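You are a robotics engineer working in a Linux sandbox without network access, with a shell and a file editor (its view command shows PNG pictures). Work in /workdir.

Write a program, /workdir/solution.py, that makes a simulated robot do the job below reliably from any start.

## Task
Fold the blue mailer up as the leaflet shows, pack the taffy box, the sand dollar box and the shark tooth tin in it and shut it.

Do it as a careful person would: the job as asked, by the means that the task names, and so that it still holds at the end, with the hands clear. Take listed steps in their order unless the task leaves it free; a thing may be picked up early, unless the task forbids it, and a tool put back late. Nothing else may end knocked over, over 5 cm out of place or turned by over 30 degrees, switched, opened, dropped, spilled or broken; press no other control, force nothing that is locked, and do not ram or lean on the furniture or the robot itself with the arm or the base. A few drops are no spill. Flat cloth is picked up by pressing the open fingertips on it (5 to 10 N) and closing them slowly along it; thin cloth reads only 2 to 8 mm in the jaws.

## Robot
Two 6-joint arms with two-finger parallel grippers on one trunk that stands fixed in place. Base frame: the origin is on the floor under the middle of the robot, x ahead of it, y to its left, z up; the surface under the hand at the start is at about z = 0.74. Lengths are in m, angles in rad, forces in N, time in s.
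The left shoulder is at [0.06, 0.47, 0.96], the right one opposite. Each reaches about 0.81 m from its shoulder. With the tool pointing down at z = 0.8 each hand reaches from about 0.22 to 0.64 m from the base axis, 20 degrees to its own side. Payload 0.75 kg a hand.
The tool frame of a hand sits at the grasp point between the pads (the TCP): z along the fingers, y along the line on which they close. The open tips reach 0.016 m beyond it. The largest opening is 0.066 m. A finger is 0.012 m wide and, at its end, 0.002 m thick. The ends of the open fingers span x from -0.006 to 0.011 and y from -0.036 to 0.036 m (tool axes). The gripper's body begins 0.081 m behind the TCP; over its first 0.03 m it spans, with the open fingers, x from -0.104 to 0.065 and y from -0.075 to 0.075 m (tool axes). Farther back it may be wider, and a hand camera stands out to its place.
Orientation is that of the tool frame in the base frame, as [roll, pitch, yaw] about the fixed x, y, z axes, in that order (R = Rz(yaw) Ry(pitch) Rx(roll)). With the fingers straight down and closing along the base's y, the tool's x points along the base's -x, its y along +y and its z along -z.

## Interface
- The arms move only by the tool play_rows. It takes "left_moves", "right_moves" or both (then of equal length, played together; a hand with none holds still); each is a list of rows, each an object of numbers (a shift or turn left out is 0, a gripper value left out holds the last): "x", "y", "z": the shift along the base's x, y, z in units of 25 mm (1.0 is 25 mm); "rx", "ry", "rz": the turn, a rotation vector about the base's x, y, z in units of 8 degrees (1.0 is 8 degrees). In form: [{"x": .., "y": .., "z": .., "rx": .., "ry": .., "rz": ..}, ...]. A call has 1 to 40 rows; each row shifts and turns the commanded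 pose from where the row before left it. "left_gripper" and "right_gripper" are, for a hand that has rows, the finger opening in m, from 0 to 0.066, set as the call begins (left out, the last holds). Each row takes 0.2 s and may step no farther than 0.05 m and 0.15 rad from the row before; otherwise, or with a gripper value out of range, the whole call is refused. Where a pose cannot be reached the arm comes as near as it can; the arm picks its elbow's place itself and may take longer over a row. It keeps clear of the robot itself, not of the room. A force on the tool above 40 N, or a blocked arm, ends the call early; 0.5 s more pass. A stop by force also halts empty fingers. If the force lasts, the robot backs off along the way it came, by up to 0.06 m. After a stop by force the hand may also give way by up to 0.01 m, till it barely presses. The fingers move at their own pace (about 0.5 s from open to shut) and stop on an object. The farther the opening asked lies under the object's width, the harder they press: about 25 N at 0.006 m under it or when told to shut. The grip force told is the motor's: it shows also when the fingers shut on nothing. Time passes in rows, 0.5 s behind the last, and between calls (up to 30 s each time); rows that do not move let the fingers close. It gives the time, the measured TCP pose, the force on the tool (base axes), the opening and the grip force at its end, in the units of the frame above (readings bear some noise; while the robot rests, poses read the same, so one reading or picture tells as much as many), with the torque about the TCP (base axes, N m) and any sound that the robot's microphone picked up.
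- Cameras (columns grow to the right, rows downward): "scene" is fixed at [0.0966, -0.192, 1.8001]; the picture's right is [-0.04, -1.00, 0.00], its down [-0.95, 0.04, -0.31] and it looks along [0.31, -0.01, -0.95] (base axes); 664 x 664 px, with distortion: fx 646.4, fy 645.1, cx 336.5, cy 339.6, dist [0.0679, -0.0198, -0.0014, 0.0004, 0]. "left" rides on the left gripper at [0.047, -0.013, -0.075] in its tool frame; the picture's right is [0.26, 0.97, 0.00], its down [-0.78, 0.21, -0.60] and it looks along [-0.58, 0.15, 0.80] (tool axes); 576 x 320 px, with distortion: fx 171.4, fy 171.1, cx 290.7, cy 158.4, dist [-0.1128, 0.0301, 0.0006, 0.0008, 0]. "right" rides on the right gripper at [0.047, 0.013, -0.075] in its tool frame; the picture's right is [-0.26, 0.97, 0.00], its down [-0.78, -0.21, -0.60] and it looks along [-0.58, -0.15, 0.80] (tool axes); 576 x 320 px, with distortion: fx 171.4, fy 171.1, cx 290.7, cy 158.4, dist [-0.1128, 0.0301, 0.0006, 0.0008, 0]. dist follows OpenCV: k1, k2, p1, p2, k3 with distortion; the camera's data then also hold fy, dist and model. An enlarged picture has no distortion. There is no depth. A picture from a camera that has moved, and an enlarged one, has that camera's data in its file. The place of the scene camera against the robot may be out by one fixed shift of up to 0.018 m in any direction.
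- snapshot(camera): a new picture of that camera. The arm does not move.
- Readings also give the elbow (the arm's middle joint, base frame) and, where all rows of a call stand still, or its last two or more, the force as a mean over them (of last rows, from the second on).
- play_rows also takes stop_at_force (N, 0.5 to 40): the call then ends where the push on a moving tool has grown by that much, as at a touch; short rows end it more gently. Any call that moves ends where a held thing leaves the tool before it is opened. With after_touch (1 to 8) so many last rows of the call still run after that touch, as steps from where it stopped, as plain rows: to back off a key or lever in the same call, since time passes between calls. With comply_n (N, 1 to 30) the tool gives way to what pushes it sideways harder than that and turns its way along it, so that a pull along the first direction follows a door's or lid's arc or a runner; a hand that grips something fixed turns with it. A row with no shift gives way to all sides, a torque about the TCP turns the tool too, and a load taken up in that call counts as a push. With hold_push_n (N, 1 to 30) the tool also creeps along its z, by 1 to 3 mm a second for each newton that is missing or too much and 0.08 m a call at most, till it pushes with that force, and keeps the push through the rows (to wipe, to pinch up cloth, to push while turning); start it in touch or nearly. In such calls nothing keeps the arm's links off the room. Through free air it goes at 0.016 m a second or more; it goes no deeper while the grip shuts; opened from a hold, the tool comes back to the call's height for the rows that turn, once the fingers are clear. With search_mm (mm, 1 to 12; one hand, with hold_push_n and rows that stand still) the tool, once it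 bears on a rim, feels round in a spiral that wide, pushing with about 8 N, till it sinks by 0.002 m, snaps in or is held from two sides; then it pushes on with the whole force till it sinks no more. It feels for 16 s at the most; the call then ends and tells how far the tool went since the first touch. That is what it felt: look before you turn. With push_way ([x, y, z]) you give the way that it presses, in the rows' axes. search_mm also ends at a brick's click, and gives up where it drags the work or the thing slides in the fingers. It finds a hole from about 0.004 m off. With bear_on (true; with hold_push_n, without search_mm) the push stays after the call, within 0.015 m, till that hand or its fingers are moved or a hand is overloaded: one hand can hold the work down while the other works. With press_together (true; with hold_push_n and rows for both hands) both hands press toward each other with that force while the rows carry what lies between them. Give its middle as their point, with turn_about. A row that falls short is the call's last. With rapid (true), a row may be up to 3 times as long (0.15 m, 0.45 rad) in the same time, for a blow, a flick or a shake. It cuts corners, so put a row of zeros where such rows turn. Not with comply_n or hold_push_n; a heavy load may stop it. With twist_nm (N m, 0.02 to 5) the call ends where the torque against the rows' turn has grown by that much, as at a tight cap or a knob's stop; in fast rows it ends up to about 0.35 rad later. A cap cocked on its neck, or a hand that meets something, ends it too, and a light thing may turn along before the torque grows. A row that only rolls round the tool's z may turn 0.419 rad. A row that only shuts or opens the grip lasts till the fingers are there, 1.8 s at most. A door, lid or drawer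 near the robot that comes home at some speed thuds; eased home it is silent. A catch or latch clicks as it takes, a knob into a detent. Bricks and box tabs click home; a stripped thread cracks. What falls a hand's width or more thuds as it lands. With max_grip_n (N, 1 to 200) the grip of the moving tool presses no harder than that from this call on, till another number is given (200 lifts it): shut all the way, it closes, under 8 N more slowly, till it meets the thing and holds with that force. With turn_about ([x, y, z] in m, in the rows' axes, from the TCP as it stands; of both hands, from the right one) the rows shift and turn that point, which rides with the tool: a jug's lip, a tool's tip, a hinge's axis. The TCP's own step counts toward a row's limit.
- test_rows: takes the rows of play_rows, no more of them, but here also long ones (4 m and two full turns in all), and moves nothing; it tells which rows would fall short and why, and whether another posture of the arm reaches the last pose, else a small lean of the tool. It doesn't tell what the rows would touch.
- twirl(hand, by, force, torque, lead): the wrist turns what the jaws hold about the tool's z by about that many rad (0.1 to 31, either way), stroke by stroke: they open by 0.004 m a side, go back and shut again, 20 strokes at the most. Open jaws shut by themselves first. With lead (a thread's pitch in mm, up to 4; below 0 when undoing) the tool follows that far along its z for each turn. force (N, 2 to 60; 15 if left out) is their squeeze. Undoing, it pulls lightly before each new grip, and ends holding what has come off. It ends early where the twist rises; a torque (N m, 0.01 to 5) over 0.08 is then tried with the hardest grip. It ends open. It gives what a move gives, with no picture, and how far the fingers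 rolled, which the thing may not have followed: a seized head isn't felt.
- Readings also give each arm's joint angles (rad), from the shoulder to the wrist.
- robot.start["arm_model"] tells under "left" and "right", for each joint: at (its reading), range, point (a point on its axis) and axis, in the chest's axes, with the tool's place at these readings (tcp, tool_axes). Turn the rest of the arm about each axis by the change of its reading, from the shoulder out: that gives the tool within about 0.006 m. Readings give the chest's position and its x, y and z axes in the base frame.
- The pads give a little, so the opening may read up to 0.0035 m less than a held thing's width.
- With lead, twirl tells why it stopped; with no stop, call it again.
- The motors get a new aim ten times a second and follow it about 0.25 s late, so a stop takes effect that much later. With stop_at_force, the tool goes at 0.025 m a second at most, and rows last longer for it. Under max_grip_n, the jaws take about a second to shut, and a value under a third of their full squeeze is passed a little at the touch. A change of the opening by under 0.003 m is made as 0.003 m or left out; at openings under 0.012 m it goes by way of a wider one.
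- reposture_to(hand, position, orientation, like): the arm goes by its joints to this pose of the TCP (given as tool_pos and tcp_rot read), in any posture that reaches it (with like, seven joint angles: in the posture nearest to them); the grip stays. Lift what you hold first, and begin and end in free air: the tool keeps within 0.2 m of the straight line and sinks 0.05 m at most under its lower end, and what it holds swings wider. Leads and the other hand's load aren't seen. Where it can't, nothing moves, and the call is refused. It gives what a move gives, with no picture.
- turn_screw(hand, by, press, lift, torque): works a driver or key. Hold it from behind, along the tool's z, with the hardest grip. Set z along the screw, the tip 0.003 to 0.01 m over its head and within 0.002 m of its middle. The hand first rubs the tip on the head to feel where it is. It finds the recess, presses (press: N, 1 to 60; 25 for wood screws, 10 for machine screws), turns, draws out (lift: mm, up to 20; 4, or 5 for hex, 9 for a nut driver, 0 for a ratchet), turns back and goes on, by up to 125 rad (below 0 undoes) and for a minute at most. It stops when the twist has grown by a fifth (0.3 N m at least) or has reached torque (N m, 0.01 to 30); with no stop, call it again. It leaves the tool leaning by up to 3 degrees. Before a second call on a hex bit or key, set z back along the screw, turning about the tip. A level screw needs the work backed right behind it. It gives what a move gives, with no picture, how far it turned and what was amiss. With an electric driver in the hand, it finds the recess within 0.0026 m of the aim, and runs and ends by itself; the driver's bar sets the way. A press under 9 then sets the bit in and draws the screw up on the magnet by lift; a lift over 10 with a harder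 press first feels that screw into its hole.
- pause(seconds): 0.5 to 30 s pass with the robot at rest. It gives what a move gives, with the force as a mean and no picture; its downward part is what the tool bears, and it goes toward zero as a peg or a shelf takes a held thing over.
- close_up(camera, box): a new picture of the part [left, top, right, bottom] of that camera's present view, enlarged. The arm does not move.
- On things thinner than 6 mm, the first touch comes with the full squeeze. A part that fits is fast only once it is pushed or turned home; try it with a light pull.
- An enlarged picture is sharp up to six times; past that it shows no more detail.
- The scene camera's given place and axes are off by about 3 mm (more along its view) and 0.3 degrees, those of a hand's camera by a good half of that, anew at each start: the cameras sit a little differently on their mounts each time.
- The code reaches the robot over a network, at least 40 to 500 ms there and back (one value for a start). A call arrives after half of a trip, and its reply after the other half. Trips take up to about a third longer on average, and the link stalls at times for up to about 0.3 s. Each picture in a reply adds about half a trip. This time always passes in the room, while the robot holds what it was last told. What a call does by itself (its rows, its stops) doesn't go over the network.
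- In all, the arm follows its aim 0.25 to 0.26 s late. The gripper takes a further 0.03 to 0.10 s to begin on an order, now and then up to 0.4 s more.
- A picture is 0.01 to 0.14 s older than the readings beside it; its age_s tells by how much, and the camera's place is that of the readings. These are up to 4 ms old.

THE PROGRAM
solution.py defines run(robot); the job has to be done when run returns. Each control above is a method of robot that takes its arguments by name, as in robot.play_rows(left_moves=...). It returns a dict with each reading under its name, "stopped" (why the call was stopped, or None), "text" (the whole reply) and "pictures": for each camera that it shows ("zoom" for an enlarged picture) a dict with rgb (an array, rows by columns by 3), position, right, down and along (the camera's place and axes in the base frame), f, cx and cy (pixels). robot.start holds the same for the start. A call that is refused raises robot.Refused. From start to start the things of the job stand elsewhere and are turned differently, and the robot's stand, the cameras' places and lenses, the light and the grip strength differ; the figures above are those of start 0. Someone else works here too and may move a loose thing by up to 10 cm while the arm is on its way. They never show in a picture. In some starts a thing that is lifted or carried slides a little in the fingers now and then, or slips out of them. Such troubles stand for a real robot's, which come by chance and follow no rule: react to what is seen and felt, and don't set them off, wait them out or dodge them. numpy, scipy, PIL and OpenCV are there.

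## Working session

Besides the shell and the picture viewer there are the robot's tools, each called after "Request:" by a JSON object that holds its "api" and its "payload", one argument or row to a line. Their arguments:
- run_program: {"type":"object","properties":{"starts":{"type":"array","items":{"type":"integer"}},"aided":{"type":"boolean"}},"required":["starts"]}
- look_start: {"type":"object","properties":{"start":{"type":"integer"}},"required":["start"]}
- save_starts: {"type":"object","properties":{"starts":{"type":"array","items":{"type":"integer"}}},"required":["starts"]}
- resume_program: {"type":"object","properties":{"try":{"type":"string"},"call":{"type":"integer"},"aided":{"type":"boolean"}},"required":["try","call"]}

Start 0 reads:
clock: 0.0
left_tool_pos: [0.283, 0.0541, 1.0561]
left_tcp_rot: [3.127, -0.008, 3.138]
left_contact_force: [-0.2, 0.6, 0.3]
left_wrist_torque: [0.06, 0.0, -0.01]
left_grip_width: 0.066
left_finger_force: 0.1
left_joint angles: [1.079, 0.429, 0.0, 0.981, 0.002, 1.749, 1.073]
left_elbow: [0.1448, 0.312, 1.2081]
right_tool_pos: [0.4426, -0.3268, 1.0017]
right_tcp_rot: [-3.14, -0.013, -3.138]
right_contact_force: [1.1, 0.4, 0.8]
right_wrist_torque: [0.02, 0.01, 0.04]
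right_grip_width: 0.066
right_finger_force: 0.2
right_joint angles: [0.358, 0.187, 0.0, 1.525, 0.003, 1.443, 0.353]
right_elbow: [0.167, -0.43, 1.2441]
chest position: [-0.0001, 0.0001, 0.9598]
chest axes: [[1.0, 0.0, 0.0], [0.0, 1.0, 0.0], [0.0, 0.0, 1.0]]
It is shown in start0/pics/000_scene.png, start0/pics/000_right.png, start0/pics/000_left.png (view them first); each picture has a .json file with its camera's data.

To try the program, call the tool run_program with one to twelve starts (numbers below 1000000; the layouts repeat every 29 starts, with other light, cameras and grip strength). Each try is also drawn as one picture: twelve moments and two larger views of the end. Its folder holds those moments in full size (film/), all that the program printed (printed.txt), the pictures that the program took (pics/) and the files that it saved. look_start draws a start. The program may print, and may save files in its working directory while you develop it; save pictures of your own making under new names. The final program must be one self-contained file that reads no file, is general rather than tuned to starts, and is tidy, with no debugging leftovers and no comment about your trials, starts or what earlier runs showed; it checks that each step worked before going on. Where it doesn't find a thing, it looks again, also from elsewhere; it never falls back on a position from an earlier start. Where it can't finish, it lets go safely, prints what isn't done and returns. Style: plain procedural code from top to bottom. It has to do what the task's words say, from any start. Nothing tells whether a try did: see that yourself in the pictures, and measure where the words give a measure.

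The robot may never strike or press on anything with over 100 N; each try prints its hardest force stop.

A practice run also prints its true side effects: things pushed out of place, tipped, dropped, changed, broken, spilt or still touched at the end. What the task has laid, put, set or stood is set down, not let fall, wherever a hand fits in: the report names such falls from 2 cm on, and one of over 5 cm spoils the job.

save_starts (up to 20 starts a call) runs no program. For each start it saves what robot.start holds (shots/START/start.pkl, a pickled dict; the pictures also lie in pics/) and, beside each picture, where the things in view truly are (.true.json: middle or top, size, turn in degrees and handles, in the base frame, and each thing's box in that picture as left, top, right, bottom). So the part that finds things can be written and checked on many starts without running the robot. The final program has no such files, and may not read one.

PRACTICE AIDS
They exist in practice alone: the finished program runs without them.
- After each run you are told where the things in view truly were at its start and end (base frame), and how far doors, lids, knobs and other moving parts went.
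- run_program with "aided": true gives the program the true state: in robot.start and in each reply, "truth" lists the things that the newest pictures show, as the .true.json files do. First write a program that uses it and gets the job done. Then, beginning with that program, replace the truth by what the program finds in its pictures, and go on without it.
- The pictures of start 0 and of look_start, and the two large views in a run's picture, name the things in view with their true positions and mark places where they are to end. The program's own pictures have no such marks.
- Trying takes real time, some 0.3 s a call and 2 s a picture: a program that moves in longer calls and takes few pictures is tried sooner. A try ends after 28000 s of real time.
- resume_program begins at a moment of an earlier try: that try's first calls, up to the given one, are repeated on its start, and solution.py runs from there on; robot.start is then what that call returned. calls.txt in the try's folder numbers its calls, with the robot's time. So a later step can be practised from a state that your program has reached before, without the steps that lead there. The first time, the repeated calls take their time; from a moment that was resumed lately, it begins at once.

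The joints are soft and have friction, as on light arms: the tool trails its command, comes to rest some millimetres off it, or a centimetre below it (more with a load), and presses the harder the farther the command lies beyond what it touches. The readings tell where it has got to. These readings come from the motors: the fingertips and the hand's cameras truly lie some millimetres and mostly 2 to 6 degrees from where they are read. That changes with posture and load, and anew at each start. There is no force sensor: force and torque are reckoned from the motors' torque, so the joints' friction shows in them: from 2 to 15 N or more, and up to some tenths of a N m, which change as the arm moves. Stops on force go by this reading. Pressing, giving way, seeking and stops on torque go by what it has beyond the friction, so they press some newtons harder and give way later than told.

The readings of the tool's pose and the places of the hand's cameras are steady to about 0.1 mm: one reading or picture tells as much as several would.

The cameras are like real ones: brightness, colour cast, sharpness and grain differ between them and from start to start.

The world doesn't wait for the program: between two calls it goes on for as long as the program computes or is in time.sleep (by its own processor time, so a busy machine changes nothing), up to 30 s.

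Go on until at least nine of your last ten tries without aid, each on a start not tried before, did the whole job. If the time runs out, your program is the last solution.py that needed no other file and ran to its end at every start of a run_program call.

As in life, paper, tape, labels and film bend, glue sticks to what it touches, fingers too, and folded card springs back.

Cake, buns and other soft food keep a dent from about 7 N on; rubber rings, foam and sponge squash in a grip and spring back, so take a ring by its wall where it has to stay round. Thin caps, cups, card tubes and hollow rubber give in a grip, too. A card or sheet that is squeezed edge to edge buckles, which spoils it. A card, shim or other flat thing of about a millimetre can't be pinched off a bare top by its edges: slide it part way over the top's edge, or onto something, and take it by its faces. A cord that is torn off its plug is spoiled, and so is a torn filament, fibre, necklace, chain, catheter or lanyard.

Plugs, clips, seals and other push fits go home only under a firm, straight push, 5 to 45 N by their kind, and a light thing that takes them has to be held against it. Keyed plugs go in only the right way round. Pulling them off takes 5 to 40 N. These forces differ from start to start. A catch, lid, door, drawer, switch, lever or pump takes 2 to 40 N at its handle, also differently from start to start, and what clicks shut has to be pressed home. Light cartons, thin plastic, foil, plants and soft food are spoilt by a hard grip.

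```bash
cd /workdir; ls -laR . | head -50; cat start0/pics/*.json; nproc; free -g; python3 -V
```

```text
.:
total 16
drwxr-xr-x  4 agent agent 4096 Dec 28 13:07 .
drwxr-xr-x 22 root  root  4096 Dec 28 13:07 ..
drwxr-xr-x  2 agent agent 4096 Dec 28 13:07 pics
drwxr-xr-x  3 agent agent 4096 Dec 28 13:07 start0

./pics:
total 8
drwxr-xr-x 2 agent agent 4096 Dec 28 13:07 .
drwxr-xr-x 4 agent agent 4096 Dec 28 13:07 ..

./start0:
total 12
drwxr-xr-x 3 agent agent 4096 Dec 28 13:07 .
drwxr-xr-x 4 agent agent 4096 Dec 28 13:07 ..
drwxr-xr-x 2 agent agent 4096 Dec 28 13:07 pics

./start0/pics:
total 1064
drwxr-xr-x 2 agent agent   4096 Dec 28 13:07 .
drwxr-xr-x 3 agent agent   4096 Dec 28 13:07 ..
-rw-r--r-- 1 agent agent    270 Jan  1  1970 000_left.json
-rw-r--r-- 1 agent agent 254717 Jan  1  1970 000_left.png
-rw-r--r-- 1 agent agent    279 Jan  1  1970 000_right.json
-rw-r--r-- 1 agent agent 288215 Jan  1  1970 000_right.png
-rw-r--r-- 1 agent agent    276 Jan  1  1970 000_scene.json
-rw-r--r-- 1 agent agent 518456 Jan  1  1970 000_scene.png
{"position": [0.2367, 0.04, 1.132], "right": [-0.2535, 0.9672, 0.0161], "down": [0.781, 0.1949, 0.5934], "along": [0.5707, 0.163, -0.8047], "f": 171.4, "cx": 290.7, "cy": 158.4, "fy": 171.1, "dist": [-0.1128, 0.0301, 0.0006, 0.0008, 0], "model": "radial", "age_s": 0.13}{"position": [0.3963, -0.3137, 1.0785], "right": [0.2523, 0.9676, -0.0051], "down": [0.7838, -0.2013, 0.5876], "along": [0.5675, -0.1523, -0.8092], "f": 171.4, "cx": 290.7, "cy": 158.4, "fy": 171.1, "dist": [-0.1128, 0.0301, 0.0006, 0.0008, 0], "model": "radial", "age_s": 0.137}{"position": [0.0966, -0.192, 1.8001], "right": [-0.039, -0.9992, 0.0], "down": [-0.9496, 0.037, -0.3113], "along": [0.3111, -0.0121, -0.9503], "f": 646.4, "cx": 336.5, "cy": 339.6, "fy": 645.1, "dist":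 [0.0679, -0.0198, -0.0014, 0.0004, 0], "model": "radial", "age_s": 0.124}2
               total        used        free      shared  buff/cache   available
Mem:               3           0           3           0           0           3
Swap:              0           0           0
Python 3.13.15
```

View /workdir/start0/pics/000_scene.png

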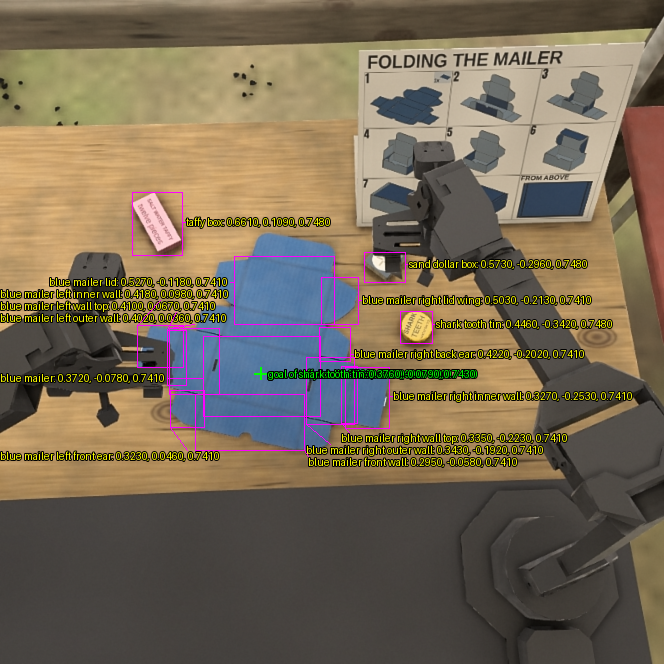

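View /workdir/start0/pics/000_right.png

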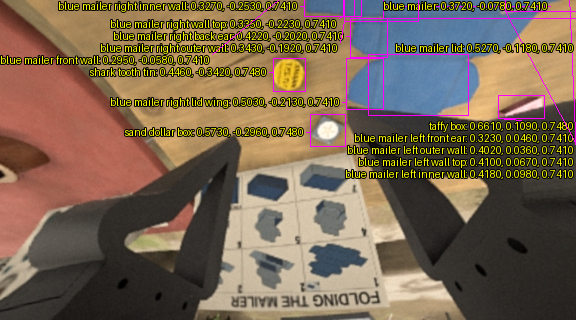

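View /workdir/start0/pics/000_left.png

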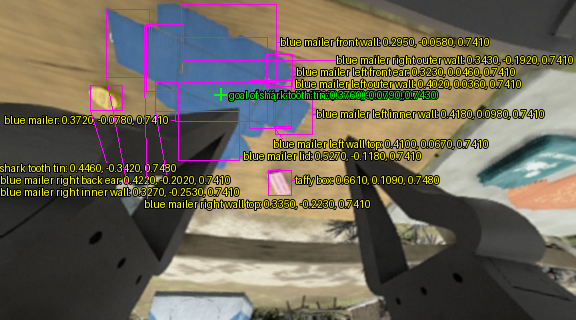

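Request:
{"api": "save_starts", "payload": {
  "starts": [0,1,2,3,4,5,6,7,8,9,10,11,12,13,14]
}}

```text
shots/0: start.pkl, pics/000_scene.true.json, pics/000_right.true.json, pics/000_left.true.json
shots/1: start.pkl, pics/000_scene.true.json, pics/000_right.true.json, pics/000_left.true.json
shots/2: start.pkl, pics/000_scene.true.json, pics/000_right.true.json, pics/000_left.true.json
shots/3: start.pkl, pics/000_scene.true.json, pics/000_right.true.json, pics/000_left.true.json
shots/4: start.pkl, pics/000_scene.true.json, pics/000_right.true.json, pics/000_left.true.json
shots/5: start.pkl, pics/000_scene.true.json, pics/000_right.true.json, pics/000_left.true.json
shots/6: start.pkl, pics/000_scene.true.json, pics/000_right.true.json, pics/000_left.true.json
shots/7: start.pkl, pics/000_scene.true.json, pics/000_right.true.json, pics/000_left.true.json
shots/8: start.pkl, pics/000_scene.true.json, pics/000_right.true.json, pics/000_left.true.json
shots/9: start.pkl, pics/000_scene.true.json, pics/000_right.true.json, pics/000_left.true.json
shots/10: start.pkl, pics/000_scene.true.json, pics/000_right.true.json, pics/000_left.true.json
shots/11: start.pkl, pics/000_scene.true.json, pics/000_right.true.json, pics/000_left.true.json
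shots/12: start.pkl, pics/000_scene.true.json, pics/000_right.true.json, pics/000_left.true.json
shots/13: start.pkl, pics/000_scene.true.json, pics/000_right.true.json, pics/000_left.true.json
shots/14: start.pkl, pics/000_scene.true.json, pics/000_right.true.json, pics/000_left.true.json
```

```bash
cd /workdir; ls -R shots | head -30; cat shots/0/pics/*scene*.true.json; python3 -c "
import pickle
d=pickle.load(open('shots/0/start.pkl','rb'))
for k,v in d.items():
    if k!='pictures': print(k, ':', v)
print(d['pictures'].keys(), d['pictures']['scene'].keys())
"; pip list 2>/dev/null
```

```text
shots:
0
1
10
11
12
13
14
2
3
4
5
6
7
8
9

shots/0:
pics
start.pkl

shots/0/pics:
000_left.json
000_left.png
000_left.true.json
000_right.json
000_right.png
000_right.true.json
000_scene.json
000_scene.png
{"time_s": 0.0, "things": [{"name": "blue mailer", "centre": [0.372, -0.078, 0.741], "size": [0.176, 0.103, 0.003], "yaw": -104.0, "tilt": 0, "foot_top_z": [0.74, 0.743], "box": [203, 336, 320, 416]}, {"name": "taffy box", "centre": [0.661, 0.109, 0.748], "size": [0.11, 0.045, 0.016], "yaw": -152.0, "tilt": 0, "foot_top_z": [0.74, 0.756], "box": [132, 192, 182, 255]}, {"name": "blue mailer inside", "top": [0.376, -0.079, 0.743], "size": [0.132, 0.076], "yaw": -104.0}, {"name": "sand dollar box", "centre": [0.573, -0.296, 0.748], "size": [0.052, 0.052, 0.016], "yaw": 48.0, "tilt": 0, "foot_top_z": [0.74, 0.756], "box": [364, 252, 405, 282]}, {"name": "shark tooth tin", "centre": [0.446, -0.342, 0.748], "size": [0.053, 0.053, 0.016], "yaw": -26.0, "tilt": 0, "foot_top_z": [0.74, 0.756], "box": [400, 311, 432, 343]}, {"name": "blue mailer right back ear", "centre": [0.422, -0.202, 0.741], "handles": [[0.414, -0.217, 0.741]], "moves": "turns", "axis": [-0.97, 0.25, 0.0], "pivot":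 [0.43, -0.18, 0.741], "now": 0.0, "shut_open": [90.0, 0.0], "box": [319, 327, 350, 361]}, {"name": "blue mailer right lid wing", "centre": [0.503, -0.213, 0.741], "handles": [[0.508, -0.234, 0.741]], "moves": "turns", "axis": [-0.97, 0.25, 0.0], "pivot": [0.506, -0.192, 0.741], "now": 0.0, "shut_open": [90.0, 0.0], "box": [321, 277, 358, 324]}, {"name": "blue mailer right inner wall", "centre": [0.327, -0.253, 0.741], "handles": [[0.322, -0.274, 0.741]], "moves": "turns", "axis": [-0.97, 0.25, 0.0], "pivot": [0.334, -0.226, 0.741], "now": -0.0, "shut_open": [90.0, 0.0], "box": [345, 367, 389, 428]}, {"name": "blue mailer right wall top", "centre": [0.335, -0.223, 0.741], "moves": "turns", "axis": [-0.97, 0.25, 0.0], "pivot": [0.336, -0.22, 0.741], "now": -0.0, "shut_open": [90.0, 0.0], "box": [341, 366, 357, 423]}, {"name": "blue mailer right outer wall", "centre": [0.343, -0.192, 0.741], "moves": "turns", "axis": [-0.97, 0.25, 0.0], "pivot": [0.35, -0.163, 0.741], "now": -0.0, "shut_open": [90.0, 0.0], "box": [306, 357, 354, 424]}, {"name": "blue mailer left front ear", "centre": [0.323, 0.046, 0.741], "handles": [[0.331, 0.061, 0.741]], "moves": "turns", "axis": [0.97, -0.25, 0.0], "pivot": [0.315, 0.025, 0.741], "now": -0.0, "shut_open": [90.0, 0.0], "box": [170, 390, 204, 427]}, {"name": "blue mailer front wall", "centre": [0.295, -0.058, 0.741], "moves": "turns", "axis": [0.25, 0.97, 0.0], "pivot": [0.323, -0.065, 0.741], "now": 0.0, "shut_open": [90.0, 0.0], "box": [195, 394, 304, 450]}, {"name": "blue mailer left outer wall", "centre": [0.402, 0.036, 0.741], "moves": "turns", "axis": [0.97, -0.25, 0.0], "pivot": [0.394, 0.008, 0.741], "now": -0.0, "shut_open": [90.0, 0.0], "box": [169, 328, 219, 394]}, {"name": "blue mailer left wall top", "centre": [0.41, 0.067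, 0.741], "moves": "turns", "axis": [0.97, -0.25, 0.0], "pivot": [0.409, 0.064, 0.741], "now": -0.0, "shut_open": [90.0, 0.0], "box": [167, 330, 186, 385]}, {"name": "blue mailer left inner wall", "centre": [0.418, 0.098, 0.741], "handles": [[0.423, 0.118, 0.741]], "moves": "turns", "axis": [0.97, -0.25, 0.0], "pivot": [0.411, 0.07, 0.741], "now": -0.0, "shut_open": [90.0, 0.0], "box": [137, 325, 183, 367]}, {"name": "blue mailer lid", "centre": [0.527, -0.118, 0.741], "moves": "turns", "axis": [-0.25, -0.97, 0.0], "pivot": [0.478, -0.105, 0.741], "now": -0.0, "shut_open": [90.0, 0.0], "box": [234, 256, 334, 324]}]}stopped : None
text : clock: 0.0
left_tool_pos: [0.283, 0.0541, 1.0561]
left_tcp_rot: [3.127, -0.008, 3.138]
left_contact_force: [-0.2, 0.6, 0.3]
left_wrist_torque: [0.06, 0.0, -0.01]
left_grip_width: 0.066
left_finger_force: 0.1
left_joint angles: [1.079, 0.429, 0.0, 0.981, 0.002, 1.749, 1.073]
left_elbow: [0.1448, 0.312, 1.2081]
right_tool_pos: [0.4426, -0.3268, 1.0017]
right_tcp_rot: [-3.14, -0.013, -3.138]
right_contact_force: [1.1, 0.4, 0.8]
right_wrist_torque: [0.02, 0.01, 0.04]
right_grip_width: 0.066
right_finger_force: 0.2
right_joint angles: [0.358, 0.187, 0.0, 1.525, 0.003, 1.443, 0.353]
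right_elbow: [0.167, -0.43, 1.2441]
chest position: [-0.0001, 0.0001, 0.9598]
chest axes: [[1.0, 0.0, 0.0], [0.0, 1.0, 0.0], [0.0, 0.0, 1.0]]
clock : 0.0
left_tool_pos : [0.283, 0.0541, 1.0561]
left_tcp_rot : [3.127, -0.008, 3.138]
left_contact_force : [-0.2, 0.6, 0.3]
left_wrist_torque : [0.06, 0.0, -0.01]
left_grip_width : 0.066
left_finger_force : 0.1
left_joint angles : [1.079, 0.429, 0.0, 0.981, 0.002, 1.749, 1.073]
left_elbow : [0.1448, 0.312, 1.2081]
right_tool_pos : [0.4426, -0.3268, 1.0017]
right_tcp_rot : [-3.14, -0.013, -3.138]
right_contact_force : [1.1, 0.4, 0.8]
right_wrist_torque : [0.02, 0.01, 0.04]
right_grip_width : 0.066
right_finger_force : 0.2
right_joint angles : [0.358, 0.187, 0.0, 1.525, 0.003, 1.443, 0.353]
right_elbow : [0.167, -0.43, 1.2441]
chest position : [-0.0001, 0.0001, 0.9598]
chest axes : [[1.0, 0.0, 0.0], [0.0, 1.0, 0.0], [0.0, 0.0, 1.0]]
arm_model : {'left': {'at': [1.07774, 0.43005, 0.0, 0.98053, 0.00157, 1.7483, 1.0739], 'range': [[-3.05433, 3.05433], [-1.81514, 1.22173], [0.0, 0.0], [0.03491, 3.10669], [-3.05433, 3.05433], [-1.8326, 2.19911], [-3.05433, 3.05433]], 'point': [[0.06, 0.47, -0.048], [0.06, 0.47, 0.0], [0.06, 0.47, 0.0], [0.1448, 0.3121, 0.2479], [0.2383, 0.1382, 0.2797], [0.285, 0.0512, 0.2957], [0.284, 0.0528, 0.191]], 'axis': [[0.0, 0.0, -1.0], [0.8809, 0.4733, 0.0], [0.0, 0.0, 0.0], [0.8809, 0.4733, 0.0], [-0.4672, 0.8697, -0.1595], [0.881, 0.473, -0.0016], [0.0096, -0.0146, 0.9998]], 'slides': [False, False, False, False, False, False, False], 'tcp': [0.2831, 0.0541, 0.096], 'tool_axes': [[-1.0, 0.0033, 0.0089], [0.0035, 0.9999, 0.0145], [-0.0088, 0.0146, -0.9999]]}, 'right': {'at': [0.35709, 0.18727, 0.0, 1.52472, 0.00314, 1.44304, 0.35308], 'range': [[-3.05433, 3.05433], [-1.81514, 1.22173], [0.0, 0.0], [0.03491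, 3.10669], [-3.05433, 3.05433], [-1.8326, 2.19911], [-3.05433, 3.05433]], 'point': [[0.06, -0.47, -0.0481], [0.06, -0.47, 0.0], [0.06, -0.47, 0.0], [0.1671, -0.43, 0.2837], [0.3527, -0.3608, 0.2555], [0.4454, -0.3262, 0.2414], [0.444, -0.3264, 0.1367]], 'axis': [[0.0, 0.0, 1.0], [-0.3496, 0.9369, 0.0], [0.0, 0.0, 0.0], [-0.3496, 0.9369, 0.0], [0.9276, 0.3461, -0.1408], [-0.3492, 0.937, 0.003], [-0.0137, -0.0019, -0.9999]], 'slides': [False, False, False, False, False, False, False], 'tcp': [0.4427, -0.3266, 0.0417], 'tool_axes': [[-0.9999, -0.0029, 0.013], [-0.0029, 1.0, -0.0018], [-0.013, -0.0019, -0.9999]]}}
dict_keys(['scene', 'right', 'left']) dict_keys(['position', 'right', 'down', 'along', 'f', 'cx', 'cy', 'fy', 'dist', 'model', 'age_s', 'rgb'])
```

Request:
{"api": "save_starts", "payload": {
  "starts": [15,16,17,18,19,20,21,22,23,24,25,26,27,28]
}}

```text
shots/15: start.pkl, pics/000_scene.true.json, pics/000_right.true.json, pics/000_left.true.json
shots/16: start.pkl, pics/000_scene.true.json, pics/000_right.true.json, pics/000_left.true.json
shots/17: start.pkl, pics/000_scene.true.json, pics/000_right.true.json, pics/000_left.true.json
shots/18: start.pkl, pics/000_scene.true.json, pics/000_right.true.json, pics/000_left.true.json
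shots/19: start.pkl, pics/000_scene.true.json, pics/000_right.true.json, pics/000_left.true.json
shots/20: start.pkl, pics/000_scene.true.json, pics/000_right.true.json, pics/000_left.true.json
shots/21: start.pkl, pics/000_scene.true.json, pics/000_right.true.json, pics/000_left.true.json
shots/22: start.pkl, pics/000_scene.true.json, pics/000_right.true.json, pics/000_left.true.json
shots/23: start.pkl, pics/000_scene.true.json, pics/000_right.true.json, pics/000_left.true.json
shots/24: start.pkl, pics/000_scene.true.json, pics/000_right.true.json, pics/000_left.true.json
shots/25: start.pkl, pics/000_scene.true.json, pics/000_right.true.json, pics/000_left.true.json
shots/26: start.pkl, pics/000_scene.true.json, pics/000_right.true.json, pics/000_left.true.json
shots/27: start.pkl, pics/000_scene.true.json, pics/000_right.true.json, pics/000_left.true.json
shots/28: start.pkl, pics/000_scene.true.json, pics/000_right.true.json, pics/000_left.true.json
```

```bash
cd /workdir; python3 -c "
import cv2, numpy as np, scipy
print(cv2.__version__, np.__version__, scipy.__version__)
ims=[cv2.imread(f'shots/{i}/pics/000_scene.png') for i in range(12)]
ims=[cv2.resize(i,(500,500),interpolation=cv2.INTER_AREA) for i in ims]
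cv2.imwrite('m0.png',np.vstack([np.hstack(ims[r*4:r*4+4]) for r in range(3)]))
"; python3 -c "import matplotlib" ; python3 -c "import mujoco"; which gcc g++
```

```text
4.12.0 2.3.5 1.16.1Traceback (most recent call last):
  File "<string>", line 1, in <module>
    import matplotlib
ModuleNotFoundError: No module named 'matplotlib'
which: no gcc in (/usr/local/sbin:/usr/local/bin:/usr/sbin:/usr/bin:/sbin:/bin)
which: no g++ in (/usr/local/sbin:/usr/local/bin:/usr/sbin:/usr/bin:/sbin:/bin)
```

View /workdir/m0.png

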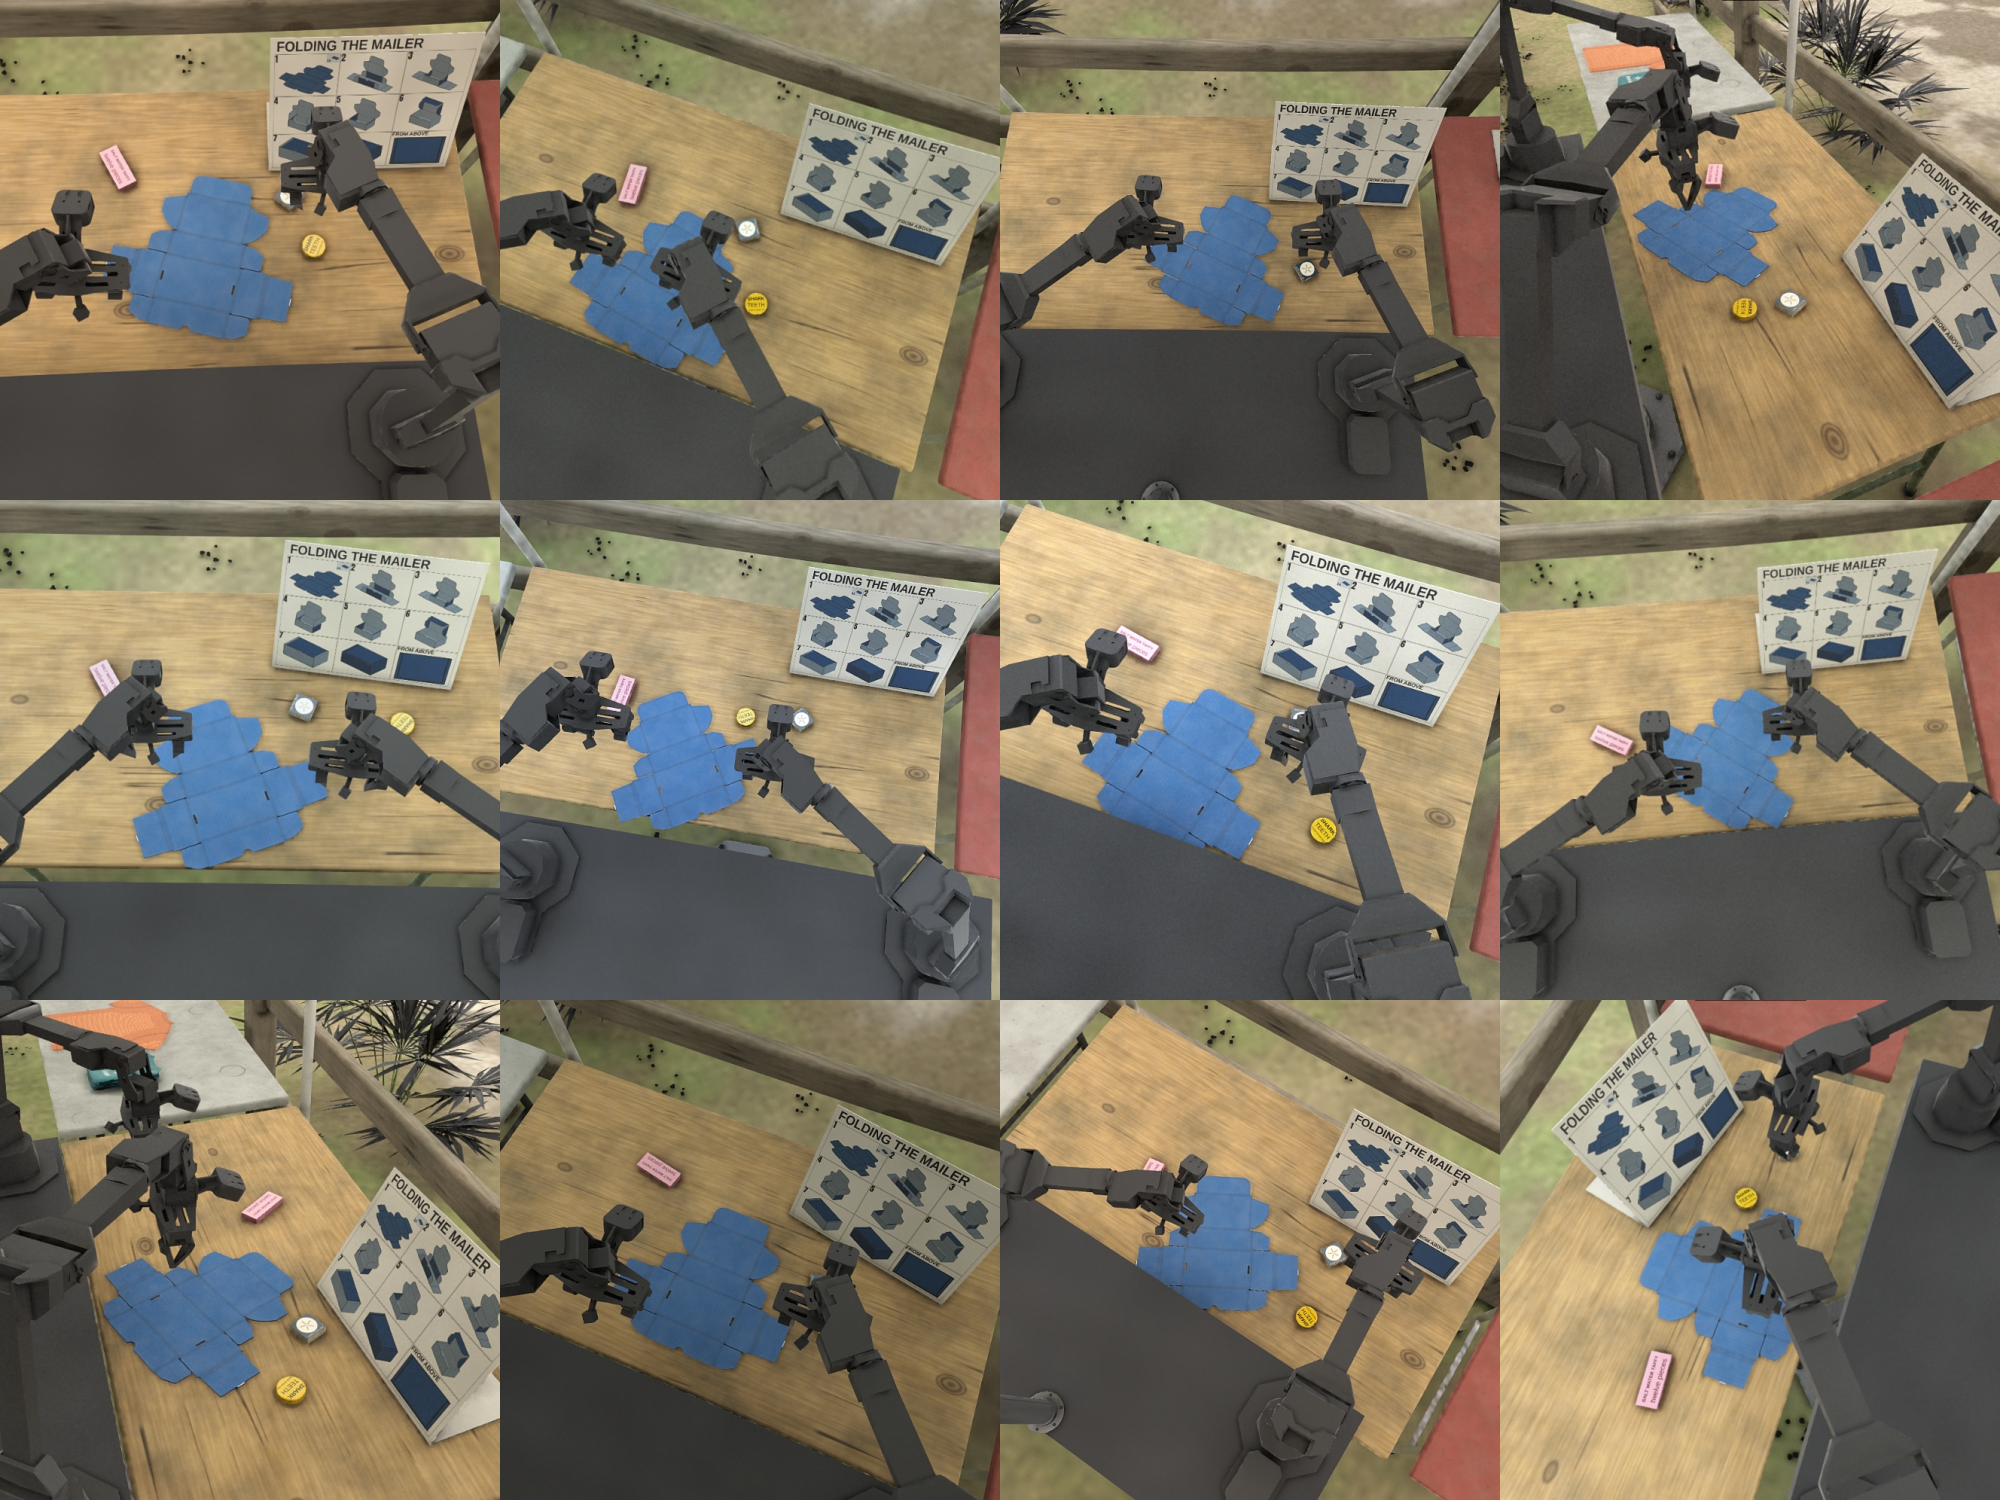

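```bash
cd /workdir; cat > solution.py <<'E'
import numpy as np, cv2, json
def run(robot):
    s=robot.start
    print(json.dumps(s.get('truth'),indent=0)[:200])
    def sv(n,r):
        cv2.imwrite(n+'.png', r['pictures']['zoom']['rgb'][:,:,::-1])
        print({k:v for k,v in r['pictures']['zoom'].items() if k!='rgb'}, r['pictures']['zoom']['rgb'].shape)
    sv('leaf',robot.close_up(camera='scene',box=[355,40,655,260]))
    for i,(x,y) in enumerate([(370,70),(450,75),(540,85),(365,115),(450,120),(535,130),(360,160),(440,170),(520,180)]):
        sv('leaf%d'%i,robot.close_up(camera='scene',box=[x-5,y-15,x+105,y+75]))
    r=robot.play_rows(left_moves=[{'y':1.5,'x':-0.3}]*6,right_moves=[{'y':-1.5,'x':-0.3}]*6)
    print(r['text']); print(r.keys(), r['pictures'].keys())
    sv('blank',robot.close_up(camera='scene',box=[160,240,450,510]))
    sv('blankL',robot.close_up(camera='scene',box=[160,370,290,500]))
    sv('blankR',robot.close_up(camera='scene',box=[320,320,450,450]))
    sv('blankT',robot.close_up(camera='scene',box=[200,250,360,400]))
E
python3 - <<'E'
import json
for i in range(29):
    T={}
    for c in ['scene','left','right']:
        for t in json.load(open(f'/workdir/shots/{i}/pics/000_{c}.true.json'))['things']: T[t['name']]=t
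    print(i, *[(n[:5],T[n]['centre'][:2],T[n]['size'],T[n]['yaw']) if n in T else None for n in ['blue mailer','taffy box','sand dollar box','shark tooth tin']], T['blue mailer']['foot_top_z'])
E
```

```text
0 ('blue ', [0.372, -0.078], [0.176, 0.103, 0.003], -104.0) ('taffy', [0.661, 0.109], [0.11, 0.045, 0.016], -152.0) ('sand ', [0.573, -0.296], [0.052, 0.052, 0.016], 48.0) ('shark', [0.446, -0.342], [0.053, 0.053, 0.016], -26.0) [0.74, 0.743]
1 ('blue ', [0.301, 0.025], [0.176, 0.103, 0.003], -98.0) ('taffy', [0.581, 0.207], [0.11, 0.045, 0.016], 9.0) ('sand ', [0.573, -0.121], [0.052, 0.052, 0.016], 35.0) ('shark', [0.399, -0.212], [0.053, 0.053, 0.016], -67.0) [0.74, 0.743]
2 ('blue ', [0.338, -0.085], [0.176, 0.103, 0.003], -115.0) ('taffy', [0.454, 0.247], [0.11, 0.045, 0.016], -49.0) ('sand ', [0.36, -0.357], [0.052, 0.052, 0.016], -151.0) ('shark', [0.433, -0.461], [0.053, 0.053, 0.016], 50.0) [0.74, 0.743]
3 ('blue ', [0.395, 0.098], [0.176, 0.103, 0.003], -62.0) ('taffy', [0.527, 0.357], [0.11, 0.045, 0.016], -113.0) ('sand ', [0.529, -0.196], [0.052, 0.052, 0.016], 26.0) ('shark', [0.426, -0.177], [0.053, 0.053, 0.016], -113.0) [0.74, 0.743]
4 ('blue ', [0.362, 0.066], [0.176, 0.103, 0.003], -70.0) ('taffy', [0.662, 0.361], [0.11, 0.045, 0.016], -150.0) ('sand ', [0.605, -0.093], [0.052, 0.052, 0.016], 157.0) ('shark', [0.564, -0.316], [0.053, 0.053, 0.016], 138.0) [0.74, 0.743]
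5 ('blue ', [0.347, 0.17], [0.176, 0.103, 0.003], -59.0) ('taffy', [0.558, 0.411], [0.11, 0.045, 0.016], -7.0) ('sand ', [0.571, -0.111], [0.052, 0.052, 0.016], 136.0) ('shark', [0.551, 0.046], [0.053, 0.053, 0.016], 118.0) [0.74, 0.743]
6 ('blue ', [0.275, -0.023], [0.176, 0.103, 0.003], -102.0) ('taffy', [0.587, 0.196], [0.11, 0.045, 0.016], -101.0) ('sand ', [0.533, -0.246], [0.052, 0.052, 0.016], 100.0) ('shark', [0.306, -0.369], [0.053, 0.053, 0.016], -122.0) [0.74, 0.743]
7 ('blue ', [0.337, 0.014], [0.176, 0.103, 0.003], -127.0) ('taffy', [0.46, 0.309], [0.11, 0.045, 0.016], -120.0) ('sand ', [0.562, -0.231], [0.052, 0.052, 0.016], -94.0) ('shark', [0.408, -0.303], [0.053, 0.053, 0.016], 61.0) [0.74, 0.743]
8 ('blue ', [0.331, -0.031], [0.176, 0.103, 0.003], -69.0) ('taffy', [0.614, 0.269], [0.11, 0.045, 0.016], -145.0) ('sand ', [0.57, -0.139], [0.052, 0.052, 0.016], 23.0) ('shark', [0.486, -0.273], [0.053, 0.053, 0.016], -151.0) [0.74, 0.743]
9 ('blue ', [0.362, 0.032], [0.176, 0.103, 0.003], -91.0) ('taffy', [0.652, 0.281], [0.11, 0.045, 0.016], 78.0) ('sand ', [0.52, -0.211], [0.052, 0.052, 0.016], -166.0) ('shark', [0.434, -0.257], [0.053, 0.053, 0.016], 108.0) [0.74, 0.743]
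10 ('blue ', [0.298, -0.113], [0.176, 0.103, 0.003], -60.0) ('taffy', [0.403, 0.186], [0.11, 0.045, 0.016], -172.0) ('sand ', [0.494, -0.347], [0.052, 0.052, 0.016], -33.0) ('shark', [0.314, -0.375], [0.053, 0.053, 0.016], 69.0) [0.74, 0.743]
11 ('blue ', [0.371, 0.086], [0.176, 0.103, 0.003], -89.0) ('taffy', [0.502, 0.339], [0.11, 0.045, 0.016], -82.0) ('sand ', [0.426, -0.299], [0.052, 0.052, 0.016], 34.0) ('shark', [0.473, -0.127], [0.053, 0.053, 0.016], -125.0) [0.74, 0.743]
12 ('blue ', [0.296, 0.047], [0.176, 0.103, 0.003], -63.0) ('taffy', [0.592, 0.244], [0.11, 0.045, 0.016], 80.0) ('sand ', [0.388, -0.417], [0.052, 0.052, 0.016], 104.0) ('shark', [0.583, -0.136], [0.053, 0.053, 0.016], -14.0) [0.74, 0.743]
13 ('blue ', [0.328, 0.069], [0.176, 0.103, 0.003], -97.0) ('taffy', [0.41, 0.367], [0.11, 0.045, 0.016], 46.0) ('sand ', [0.44, -0.159], [0.052, 0.052, 0.016], -157.0) ('shark', [0.289, -0.241], [0.053, 0.053, 0.016], -163.0) [0.74, 0.743]
14 ('blue ', [0.304, 0.137], [0.176, 0.103, 0.003], -115.0) ('taffy', [0.648, 0.216], [0.11, 0.045, 0.016], 113.0) ('sand ', [0.426, -0.175], [0.052, 0.052, 0.016], 61.0) ('shark', [0.254, -0.239], [0.053, 0.053, 0.016], 165.0) [0.74, 0.743]
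15 ('blue ', [0.354, 0.026], [0.176, 0.103, 0.003], -38.0) ('taffy', [0.326, 0.311], [0.11, 0.045, 0.016], -83.0) ('sand ', [0.502, -0.181], [0.052, 0.052, 0.016], -9.0) ('shark', [0.64, -0.259], [0.053, 0.053, 0.016], 79.0) [0.74, 0.743]
16 ('blue ', [0.371, -0.011], [0.176, 0.103, 0.003], -85.0) ('taffy', [0.487, 0.23], [0.11, 0.045, 0.016], 107.0) ('sand ', [0.391, -0.309], [0.052, 0.052, 0.016], -140.0) ('shark', [0.523, -0.211], [0.053, 0.053, 0.016], 101.0) [0.74, 0.743]
17 ('blue ', [0.405, 0.081], [0.176, 0.103, 0.003], -64.0) ('taffy', [0.714, 0.308], [0.11, 0.045, 0.016], -40.0) ('sand ', [0.415, -0.226], [0.052, 0.052, 0.016], -131.0) ('shark', [0.33, -0.151], [0.053, 0.053, 0.016], 108.0) [0.74, 0.743]
18 ('blue ', [0.316, -0.068], [0.176, 0.103, 0.003], -102.0) ('taffy', [0.525, 0.178], [0.11, 0.045, 0.016], 147.0) ('sand ', [0.64, -0.143], [0.052, 0.052, 0.016], 126.0) ('shark', [0.401, -0.276], [0.053, 0.053, 0.016], 128.0) [0.74, 0.743]
19 ('blue ', [0.369, 0.104], [0.176, 0.103, 0.003], -120.0) ('taffy', [0.547, 0.344], [0.11, 0.045, 0.016], -79.0) ('sand ', [0.492, -0.154], [0.052, 0.052, 0.016], -179.0) ('shark', [0.496, -0.275], [0.053, 0.053, 0.016], -71.0) [0.74, 0.743]
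20 ('blue ', [0.307, 0.006], [0.176, 0.103, 0.003], -78.0) ('taffy', [0.476, 0.253], [0.11, 0.045, 0.016], 133.0) ('sand ', [0.549, -0.234], [0.052, 0.052, 0.016], 77.0) ('shark', [0.441, -0.267], [0.053, 0.053, 0.016], -43.0) [0.74, 0.743]
21 ('blue ', [0.264, -0.03], [0.176, 0.103, 0.003], -103.0) ('taffy', [0.466, 0.211], [0.11, 0.045, 0.016], 27.0) ('sand ', [0.434, -0.297], [0.052, 0.052, 0.016], 170.0) ('shark', [0.342, -0.385], [0.053, 0.053, 0.016], 59.0) [0.74, 0.743]
22 ('blue ', [0.377, -0.021], [0.176, 0.103, 0.003], -79.0) ('taffy', [0.64, 0.272], [0.11, 0.045, 0.016], -116.0) ('sand ', [0.467, -0.342], [0.052, 0.052, 0.016], 6.0) ('shark', [0.556, -0.302], [0.053, 0.053, 0.016], 54.0) [0.74, 0.743]
23 ('blue ', [0.362, 0.165], [0.176, 0.103, 0.003], -77.0) ('taffy', [0.65, 0.242], [0.11, 0.045, 0.016], -65.0) ('sand ', [0.557, -0.161], [0.052, 0.052, 0.016], 70.0) ('shark', [0.527, -0.039], [0.053, 0.053, 0.016], -8.0) [0.74, 0.743]
24 ('blue ', [0.395, 0.095], [0.176, 0.103, 0.003], -115.0) ('taffy', [0.581, 0.286], [0.11, 0.045, 0.016], 21.0) ('sand ', [0.63, -0.153], [0.052, 0.052, 0.016], 25.0) ('shark', [0.668, -0.305], [0.053, 0.053, 0.016], -69.0) [0.74, 0.743]
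25 ('blue ', [0.274, 0.008], [0.176, 0.103, 0.003], -80.0) ('taffy', [0.453, 0.275], [0.11, 0.045, 0.016], -115.0) ('sand ', [0.388, -0.289], [0.052, 0.052, 0.016], 31.0) ('shark', [0.29, -0.278], [0.053, 0.053, 0.016], -130.0) [0.74, 0.743]
26 ('blue ', [0.347, -0.045], [0.176, 0.103, 0.003], -101.0) ('taffy', [0.61, 0.284], [0.11, 0.045, 0.016], 18.0) ('sand ', [0.623, -0.247], [0.052, 0.052, 0.016], -130.0) ('shark', [0.416, -0.274], [0.053, 0.053, 0.016], 100.0) [0.74, 0.743]
27 ('blue ', [0.368, 0.108], [0.176, 0.103, 0.003], -78.0) ('taffy', [0.703, 0.234], [0.11, 0.045, 0.016], 163.0) ('sand ', [0.389, -0.179], [0.052, 0.052, 0.016], -144.0) ('shark', [0.299, -0.104], [0.053, 0.053, 0.016], 8.0) [0.74, 0.743]
28 ('blue ', [0.432, 0.073], [0.176, 0.103, 0.003], 180.0) ('taffy', [0.357, 0.352], [0.11, 0.045, 0.016], -10.0) ('sand ', [0.305, -0.394], [0.052, 0.052, 0.016], 72.0) ('shark', [0.403, -0.299], [0.053, 0.053, 0.016], 14.0) [0.74, 0.743]
```

Request:
{"api": "run_program", "payload": {
  "starts": [4],
  "aided": true
}}

```text
start 4: the program ran to its end; ended at 8 s after 15 calls; force stops 0; side effects: none; picture: runs/003_start4/film.png
truly, at the start (base frame, m): blue mailer middle [0.362, 0.066, 0.741], turned -70.0 degrees; taffy box middle [0.662, 0.361, 0.748], turned -150.0 degrees; blue mailer inside top [0.365, 0.067, 0.743], turned -70.0 degrees; sand dollar box middle [0.605, -0.093, 0.748], turned 157.0 degrees; shark tooth tin middle [0.564, -0.316, 0.748], turned 138.0 degrees; blue mailer left back ear middle [0.399, 0.194, 0.741], turned to 0.0 degrees (shut 90.0, open 0.0); blue mailer left outer wall middle [0.321, 0.176, 0.741], turned to -0.0 degrees (shut 90.0, open 0.0); blue mailer right front ear middle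 [0.324, -0.062, 0.741], turned to -0.0 degrees (shut 90.0, open 0.0); blue mailer left wall top middle [0.31, 0.207, 0.741], turned to -0.0 degrees (shut 90.0, open 0.0); blue mailer left inner wall middle [0.299, 0.236, 0.741], turned to -0.0 degrees (shut 90.0, open 0.0); blue mailer right inner wall middle [0.424, -0.104, 0.741], turned to -0.0 degrees (shut 90.0, open 0.0); blue mailer right wall top middle [0.413, -0.075, 0.741], turned to -0.0 degrees (shut 90.0, open 0.0); blue mailer left lid wing middle [0.478, 0.213, 0.741], turned to 0.0 degrees (shut 90.0, open 0.0); blue mailer right outer wall middle [0.402, -0.044, 0.741], turned to -0.0 degrees (shut 90.0, open 0.0); blue mailer back wall middle [0.437, 0.094, 0.741], turned to -0.0 degrees (shut 90.0, open 0.0); blue mailer left front ear middle [0.251, 0.14, 0.741], turned to -0.0 degrees (shut 90.0, open 0.0)
truly, at the end (base frame, m): blue mailer middle [0.362, 0.066, 0.741], turned -70.0 degrees; taffy box middle [0.662, 0.361, 0.748], turned -150.0 degrees; blue mailer inside top [0.365, 0.067, 0.743], turned -70.0 degrees; sand dollar box middle [0.605, -0.093, 0.748], turned 157.0 degrees; shark tooth tin middle [0.564, -0.316, 0.748], turned 138.0 degrees; blue mailer left inner wall middle [0.299, 0.236, 0.741], turned to -0.0 degrees (shut 90.0, open 0.0); blue mailer left wall top middle [0.31, 0.207, 0.741], turned to -0.0 degrees (shut 90.0, open 0.0); blue mailer left back ear middle [0.399, 0.194, 0.741], turned to 0.0 degrees (shut 90.0, open 0.0); blue mailer left outer wall middle [0.321, 0.176, 0.741], turned to -0.0 degrees (shut 90.0, open 0.0); blue mailer left lid wing middle [0.478, 0.213, 0.741], turned to 0.0 degrees (shut 90.0, open 0.0); blue mailer left front ear middle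 [0.251, 0.14, 0.741], turned to -0.0 degrees (shut 90.0, open 0.0); blue mailer right inner wall middle [0.424, -0.104, 0.741], turned to -0.0 degrees (shut 90.0, open 0.0); blue mailer right front ear middle [0.324, -0.062, 0.741], turned to -0.0 degrees (shut 90.0, open 0.0); blue mailer right wall top middle [0.413, -0.075, 0.741], turned to -0.0 degrees (shut 90.0, open 0.0)
truly, parts that move: blue mailer left back ear turns from 90 (shut) to 0 (open) degrees: 0 at the start, 0 to 0 on the way, 0 at the end; blue mailer left outer wall turns from 90 (shut) to 0 (open) degrees: -0 at the start, -0 to -0 on the way, -0 at the end; blue mailer right front ear turns from 90 (shut) to 0 (open) degrees: -0 at the start, -0 to -0 on the way, -0 at the end; blue mailer left wall top turns from 90 (shut) to 0 (open) degrees: -0 at the start, -0 to -0 on the way, -0 at the end; blue mailer left inner wall turns from 90 (shut) to 0 (open) degrees: -0 at the start, -0 to -0 on the way, -0 at the end; blue mailer right inner wall turns from 90 (shut) to 0 (open) degrees: -0 at the start, -0 to -0 on the way, -0 at the end; blue mailer right wall top turns from 90 (shut) to 0 (open) degrees: -0 at the start, -0 to -0 on the way, -0 at the end; blue mailer left lid wing turns from 90 (shut) to 0 (open) degrees: 0 at the start, 0 to 0 on the way, 0 at the end
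832]), 'along': array([ 0.3831,  0.0062, -0.9237]), 'f': 5372.5, 'cx': -1083.2, 'cy': 1118.9, 'age_s': 0.081} (664, 664, 3)
clock: 6.4
left_tool_pos: [0.3279, 0.4176, 1.0367]
left_tcp_rot: [3.138, -0.012, 3.14]
left_contact_force: [8.4, -1.4, 2.6]
left_wrist_torque: [-0.11, -0.27, 0.02]
left_grip_width: 0.066
left_finger_force: 0.0
left_joint angles: [0.194, -0.271, 0.0, 1.937, 0.0, 1.489, 0.19]
left_elbow: [0.038, 0.4741, 1.2652]
right_tool_pos: [0.2737, -0.368, 1.0332]
right_tcp_rot: [3.141, -0.011, -3.14]
right_contact_force: [7.2, 4.5, 2.4]
right_wrist_torque: [0.12, -0.18, 0.02]
right_grip_width: 0.066
right_finger_force: 0.0
right_joint angles: [0.442, -0.393, 0.0, 2.054, 0.003, 1.491, 0.44]
right_elbow: [0.006, -0.496, 1.2601]
left joints allow a turn about the tool's z of: [3.142, -2.793]
right joints allow a turn about the tool's z of: [2.618, -3.491]
chest position: [-0.0, -0.0, 0.9601]
chest axes: [[1.0, 0.0, 0.0], [0.0, 1.0, 0.0], [0.0, 0.0, 1.0]]
dict_keys(['stopped', 'text', 'clock', 'left_tool_pos', 'left_tcp_rot', 'left_contact_force', 'left_wrist_torque', 'left_grip_width', 'left_finger_force', 'left_joint angles', 'left_elbow', 'right_tool_pos', 'right_tcp_rot', 'right_contact_force', 'right_wrist_torque', 'right_grip_width', 'right_finger_force', 'right_joint angles', 'right_elbow', "left joints allow a turn about the tool's z of", "right joints allow a turn about the tool's z of", 'chest position', 'chest axes', 'truth', 'pictures']) dict_keys([])
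{'position': array([-0.083 ,  0.0198,  2.1185]), 'right': array([ 0.0161, -0.9999,  0.    ]), 'down': array([-0.9236, -0.0149, -0.3832]), 'along': array([ 0.3831,  0.0062, -0.9237]), 'f': 2019.4, 'cx': 403.8, 'cy': 250.6, 'age_s': 0.086} (664, 664, 3)
{'position': array([-0.083 ,  0.0198,  2.1185]), 'right': array([ 0.0161, -0.9999,  0.    ]), 'down': array([-0.9236, -0.0149, -0.3832]), 'along': array([ 0.3831,  0.0062, -0.9237]), 'f': 4493.3, 'cx': 899.7, 'cy': -155.4, 'age_s': 0.106} (664, 664, 3)
{'position': array([-0.083 ,  0.0198,  2.1185]), 'right': array([ 0.0161, -0.9999,  0.    ]), 'down': array([-0.9236, -0.0149, -0.3832]), 'along': array([ 0.3831,  0.0062, -0.9237]), 'f': 4487.7, 'cx': 84.9, 'cy': 100.1, 'age_s': 0.103} (664, 664, 3)
{'position': array([-0.083 ,  0.0198,  2.1185]), 'right': array([ 0.0161, -0.9999,  0.    ]), 'down': array([-0.9236, -0.0149, -0.3832]), 'along': array([ 0.3831,  0.0062, -0.9237]), 'f': 3656.5, 'cx': 566.3, 'cy': 392.6, 'age_s': 0.103} (664, 664, 3)
```

```bash
cd /workdir; ls runs/003_start4 runs/003_start4/*/; cd runs/003_start4; python3 -c "
import cv2,numpy as np
ims=[cv2.imread(f'leaf{i}.png') for i in range(9)]
print([i.shape for i in ims])
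cv2.imwrite('/workdir/m0.png',np.vstack([np.hstack(ims[r*3:r*3+3]) for r in range(3)]))
ims=[cv2.imread(f'blank{i}.png') for i in ['','L','R','T']]
cv2.imwrite('/workdir/m1.png',np.vstack([np.hstack(ims[r*2:r*2+2]) for r in range(2)]))
"; cat calls.txt
```

```text
runs/003_start4:
blank.png
blankL.png
blankR.png
blankT.png
calls.txt
film
film.png
leaf.png
leaf0.png
leaf1.png
leaf2.png
leaf3.png
leaf4.png
leaf5.png
leaf6.png
leaf7.png
leaf8.png
pics
printed.txt
solution.py

runs/003_start4/film/:
00_0s.png
01_0s.png
02_0s.png
03_6s.png
04_6s.png
05_6s.png
06_6s.png
07_6s.png
08_6s.png
09_8s.png
10_8s.png
11_8s.png

runs/003_start4/pics/:
000_left.json
000_left.png
000_right.json
000_right.png
000_scene.json
000_scene.png
001_zoom.json
001_zoom.png
002_zoom.json
002_zoom.png
003_zoom.json
003_zoom.png
004_zoom.json
004_zoom.png
005_zoom.json
005_zoom.png
006_zoom.json
006_zoom.png
007_zoom.json
007_zoom.png
008_zoom.json
008_zoom.png
009_zoom.json
009_zoom.png
010_zoom.json
010_zoom.png
013_zoom.json
013_zoom.png
014_zoom.json
014_zoom.png
015_zoom.json
015_zoom.png
016_zoom.json
016_zoom.png
[(664, 664, 3), (664, 664, 3), (664, 664, 3), (664, 664, 3), (664, 664, 3), (664, 664, 3), (664, 664, 3), (664, 664, 3), (664, 664, 3)]
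1 0.2 s close_up
2 0.6 s close_up
3 1.0 s close_up
4 1.5 s close_up
5 1.9 s close_up
6 2.3 s close_up
7 2.8 s close_up
8 3.3 s close_up
9 3.8 s close_up
10 4.2 s close_up
11 6.4 s play_rows
12 6.6 s close_up
13 7.0 s close_up
14 7.5 s close_up
15 7.9 s close_up
```

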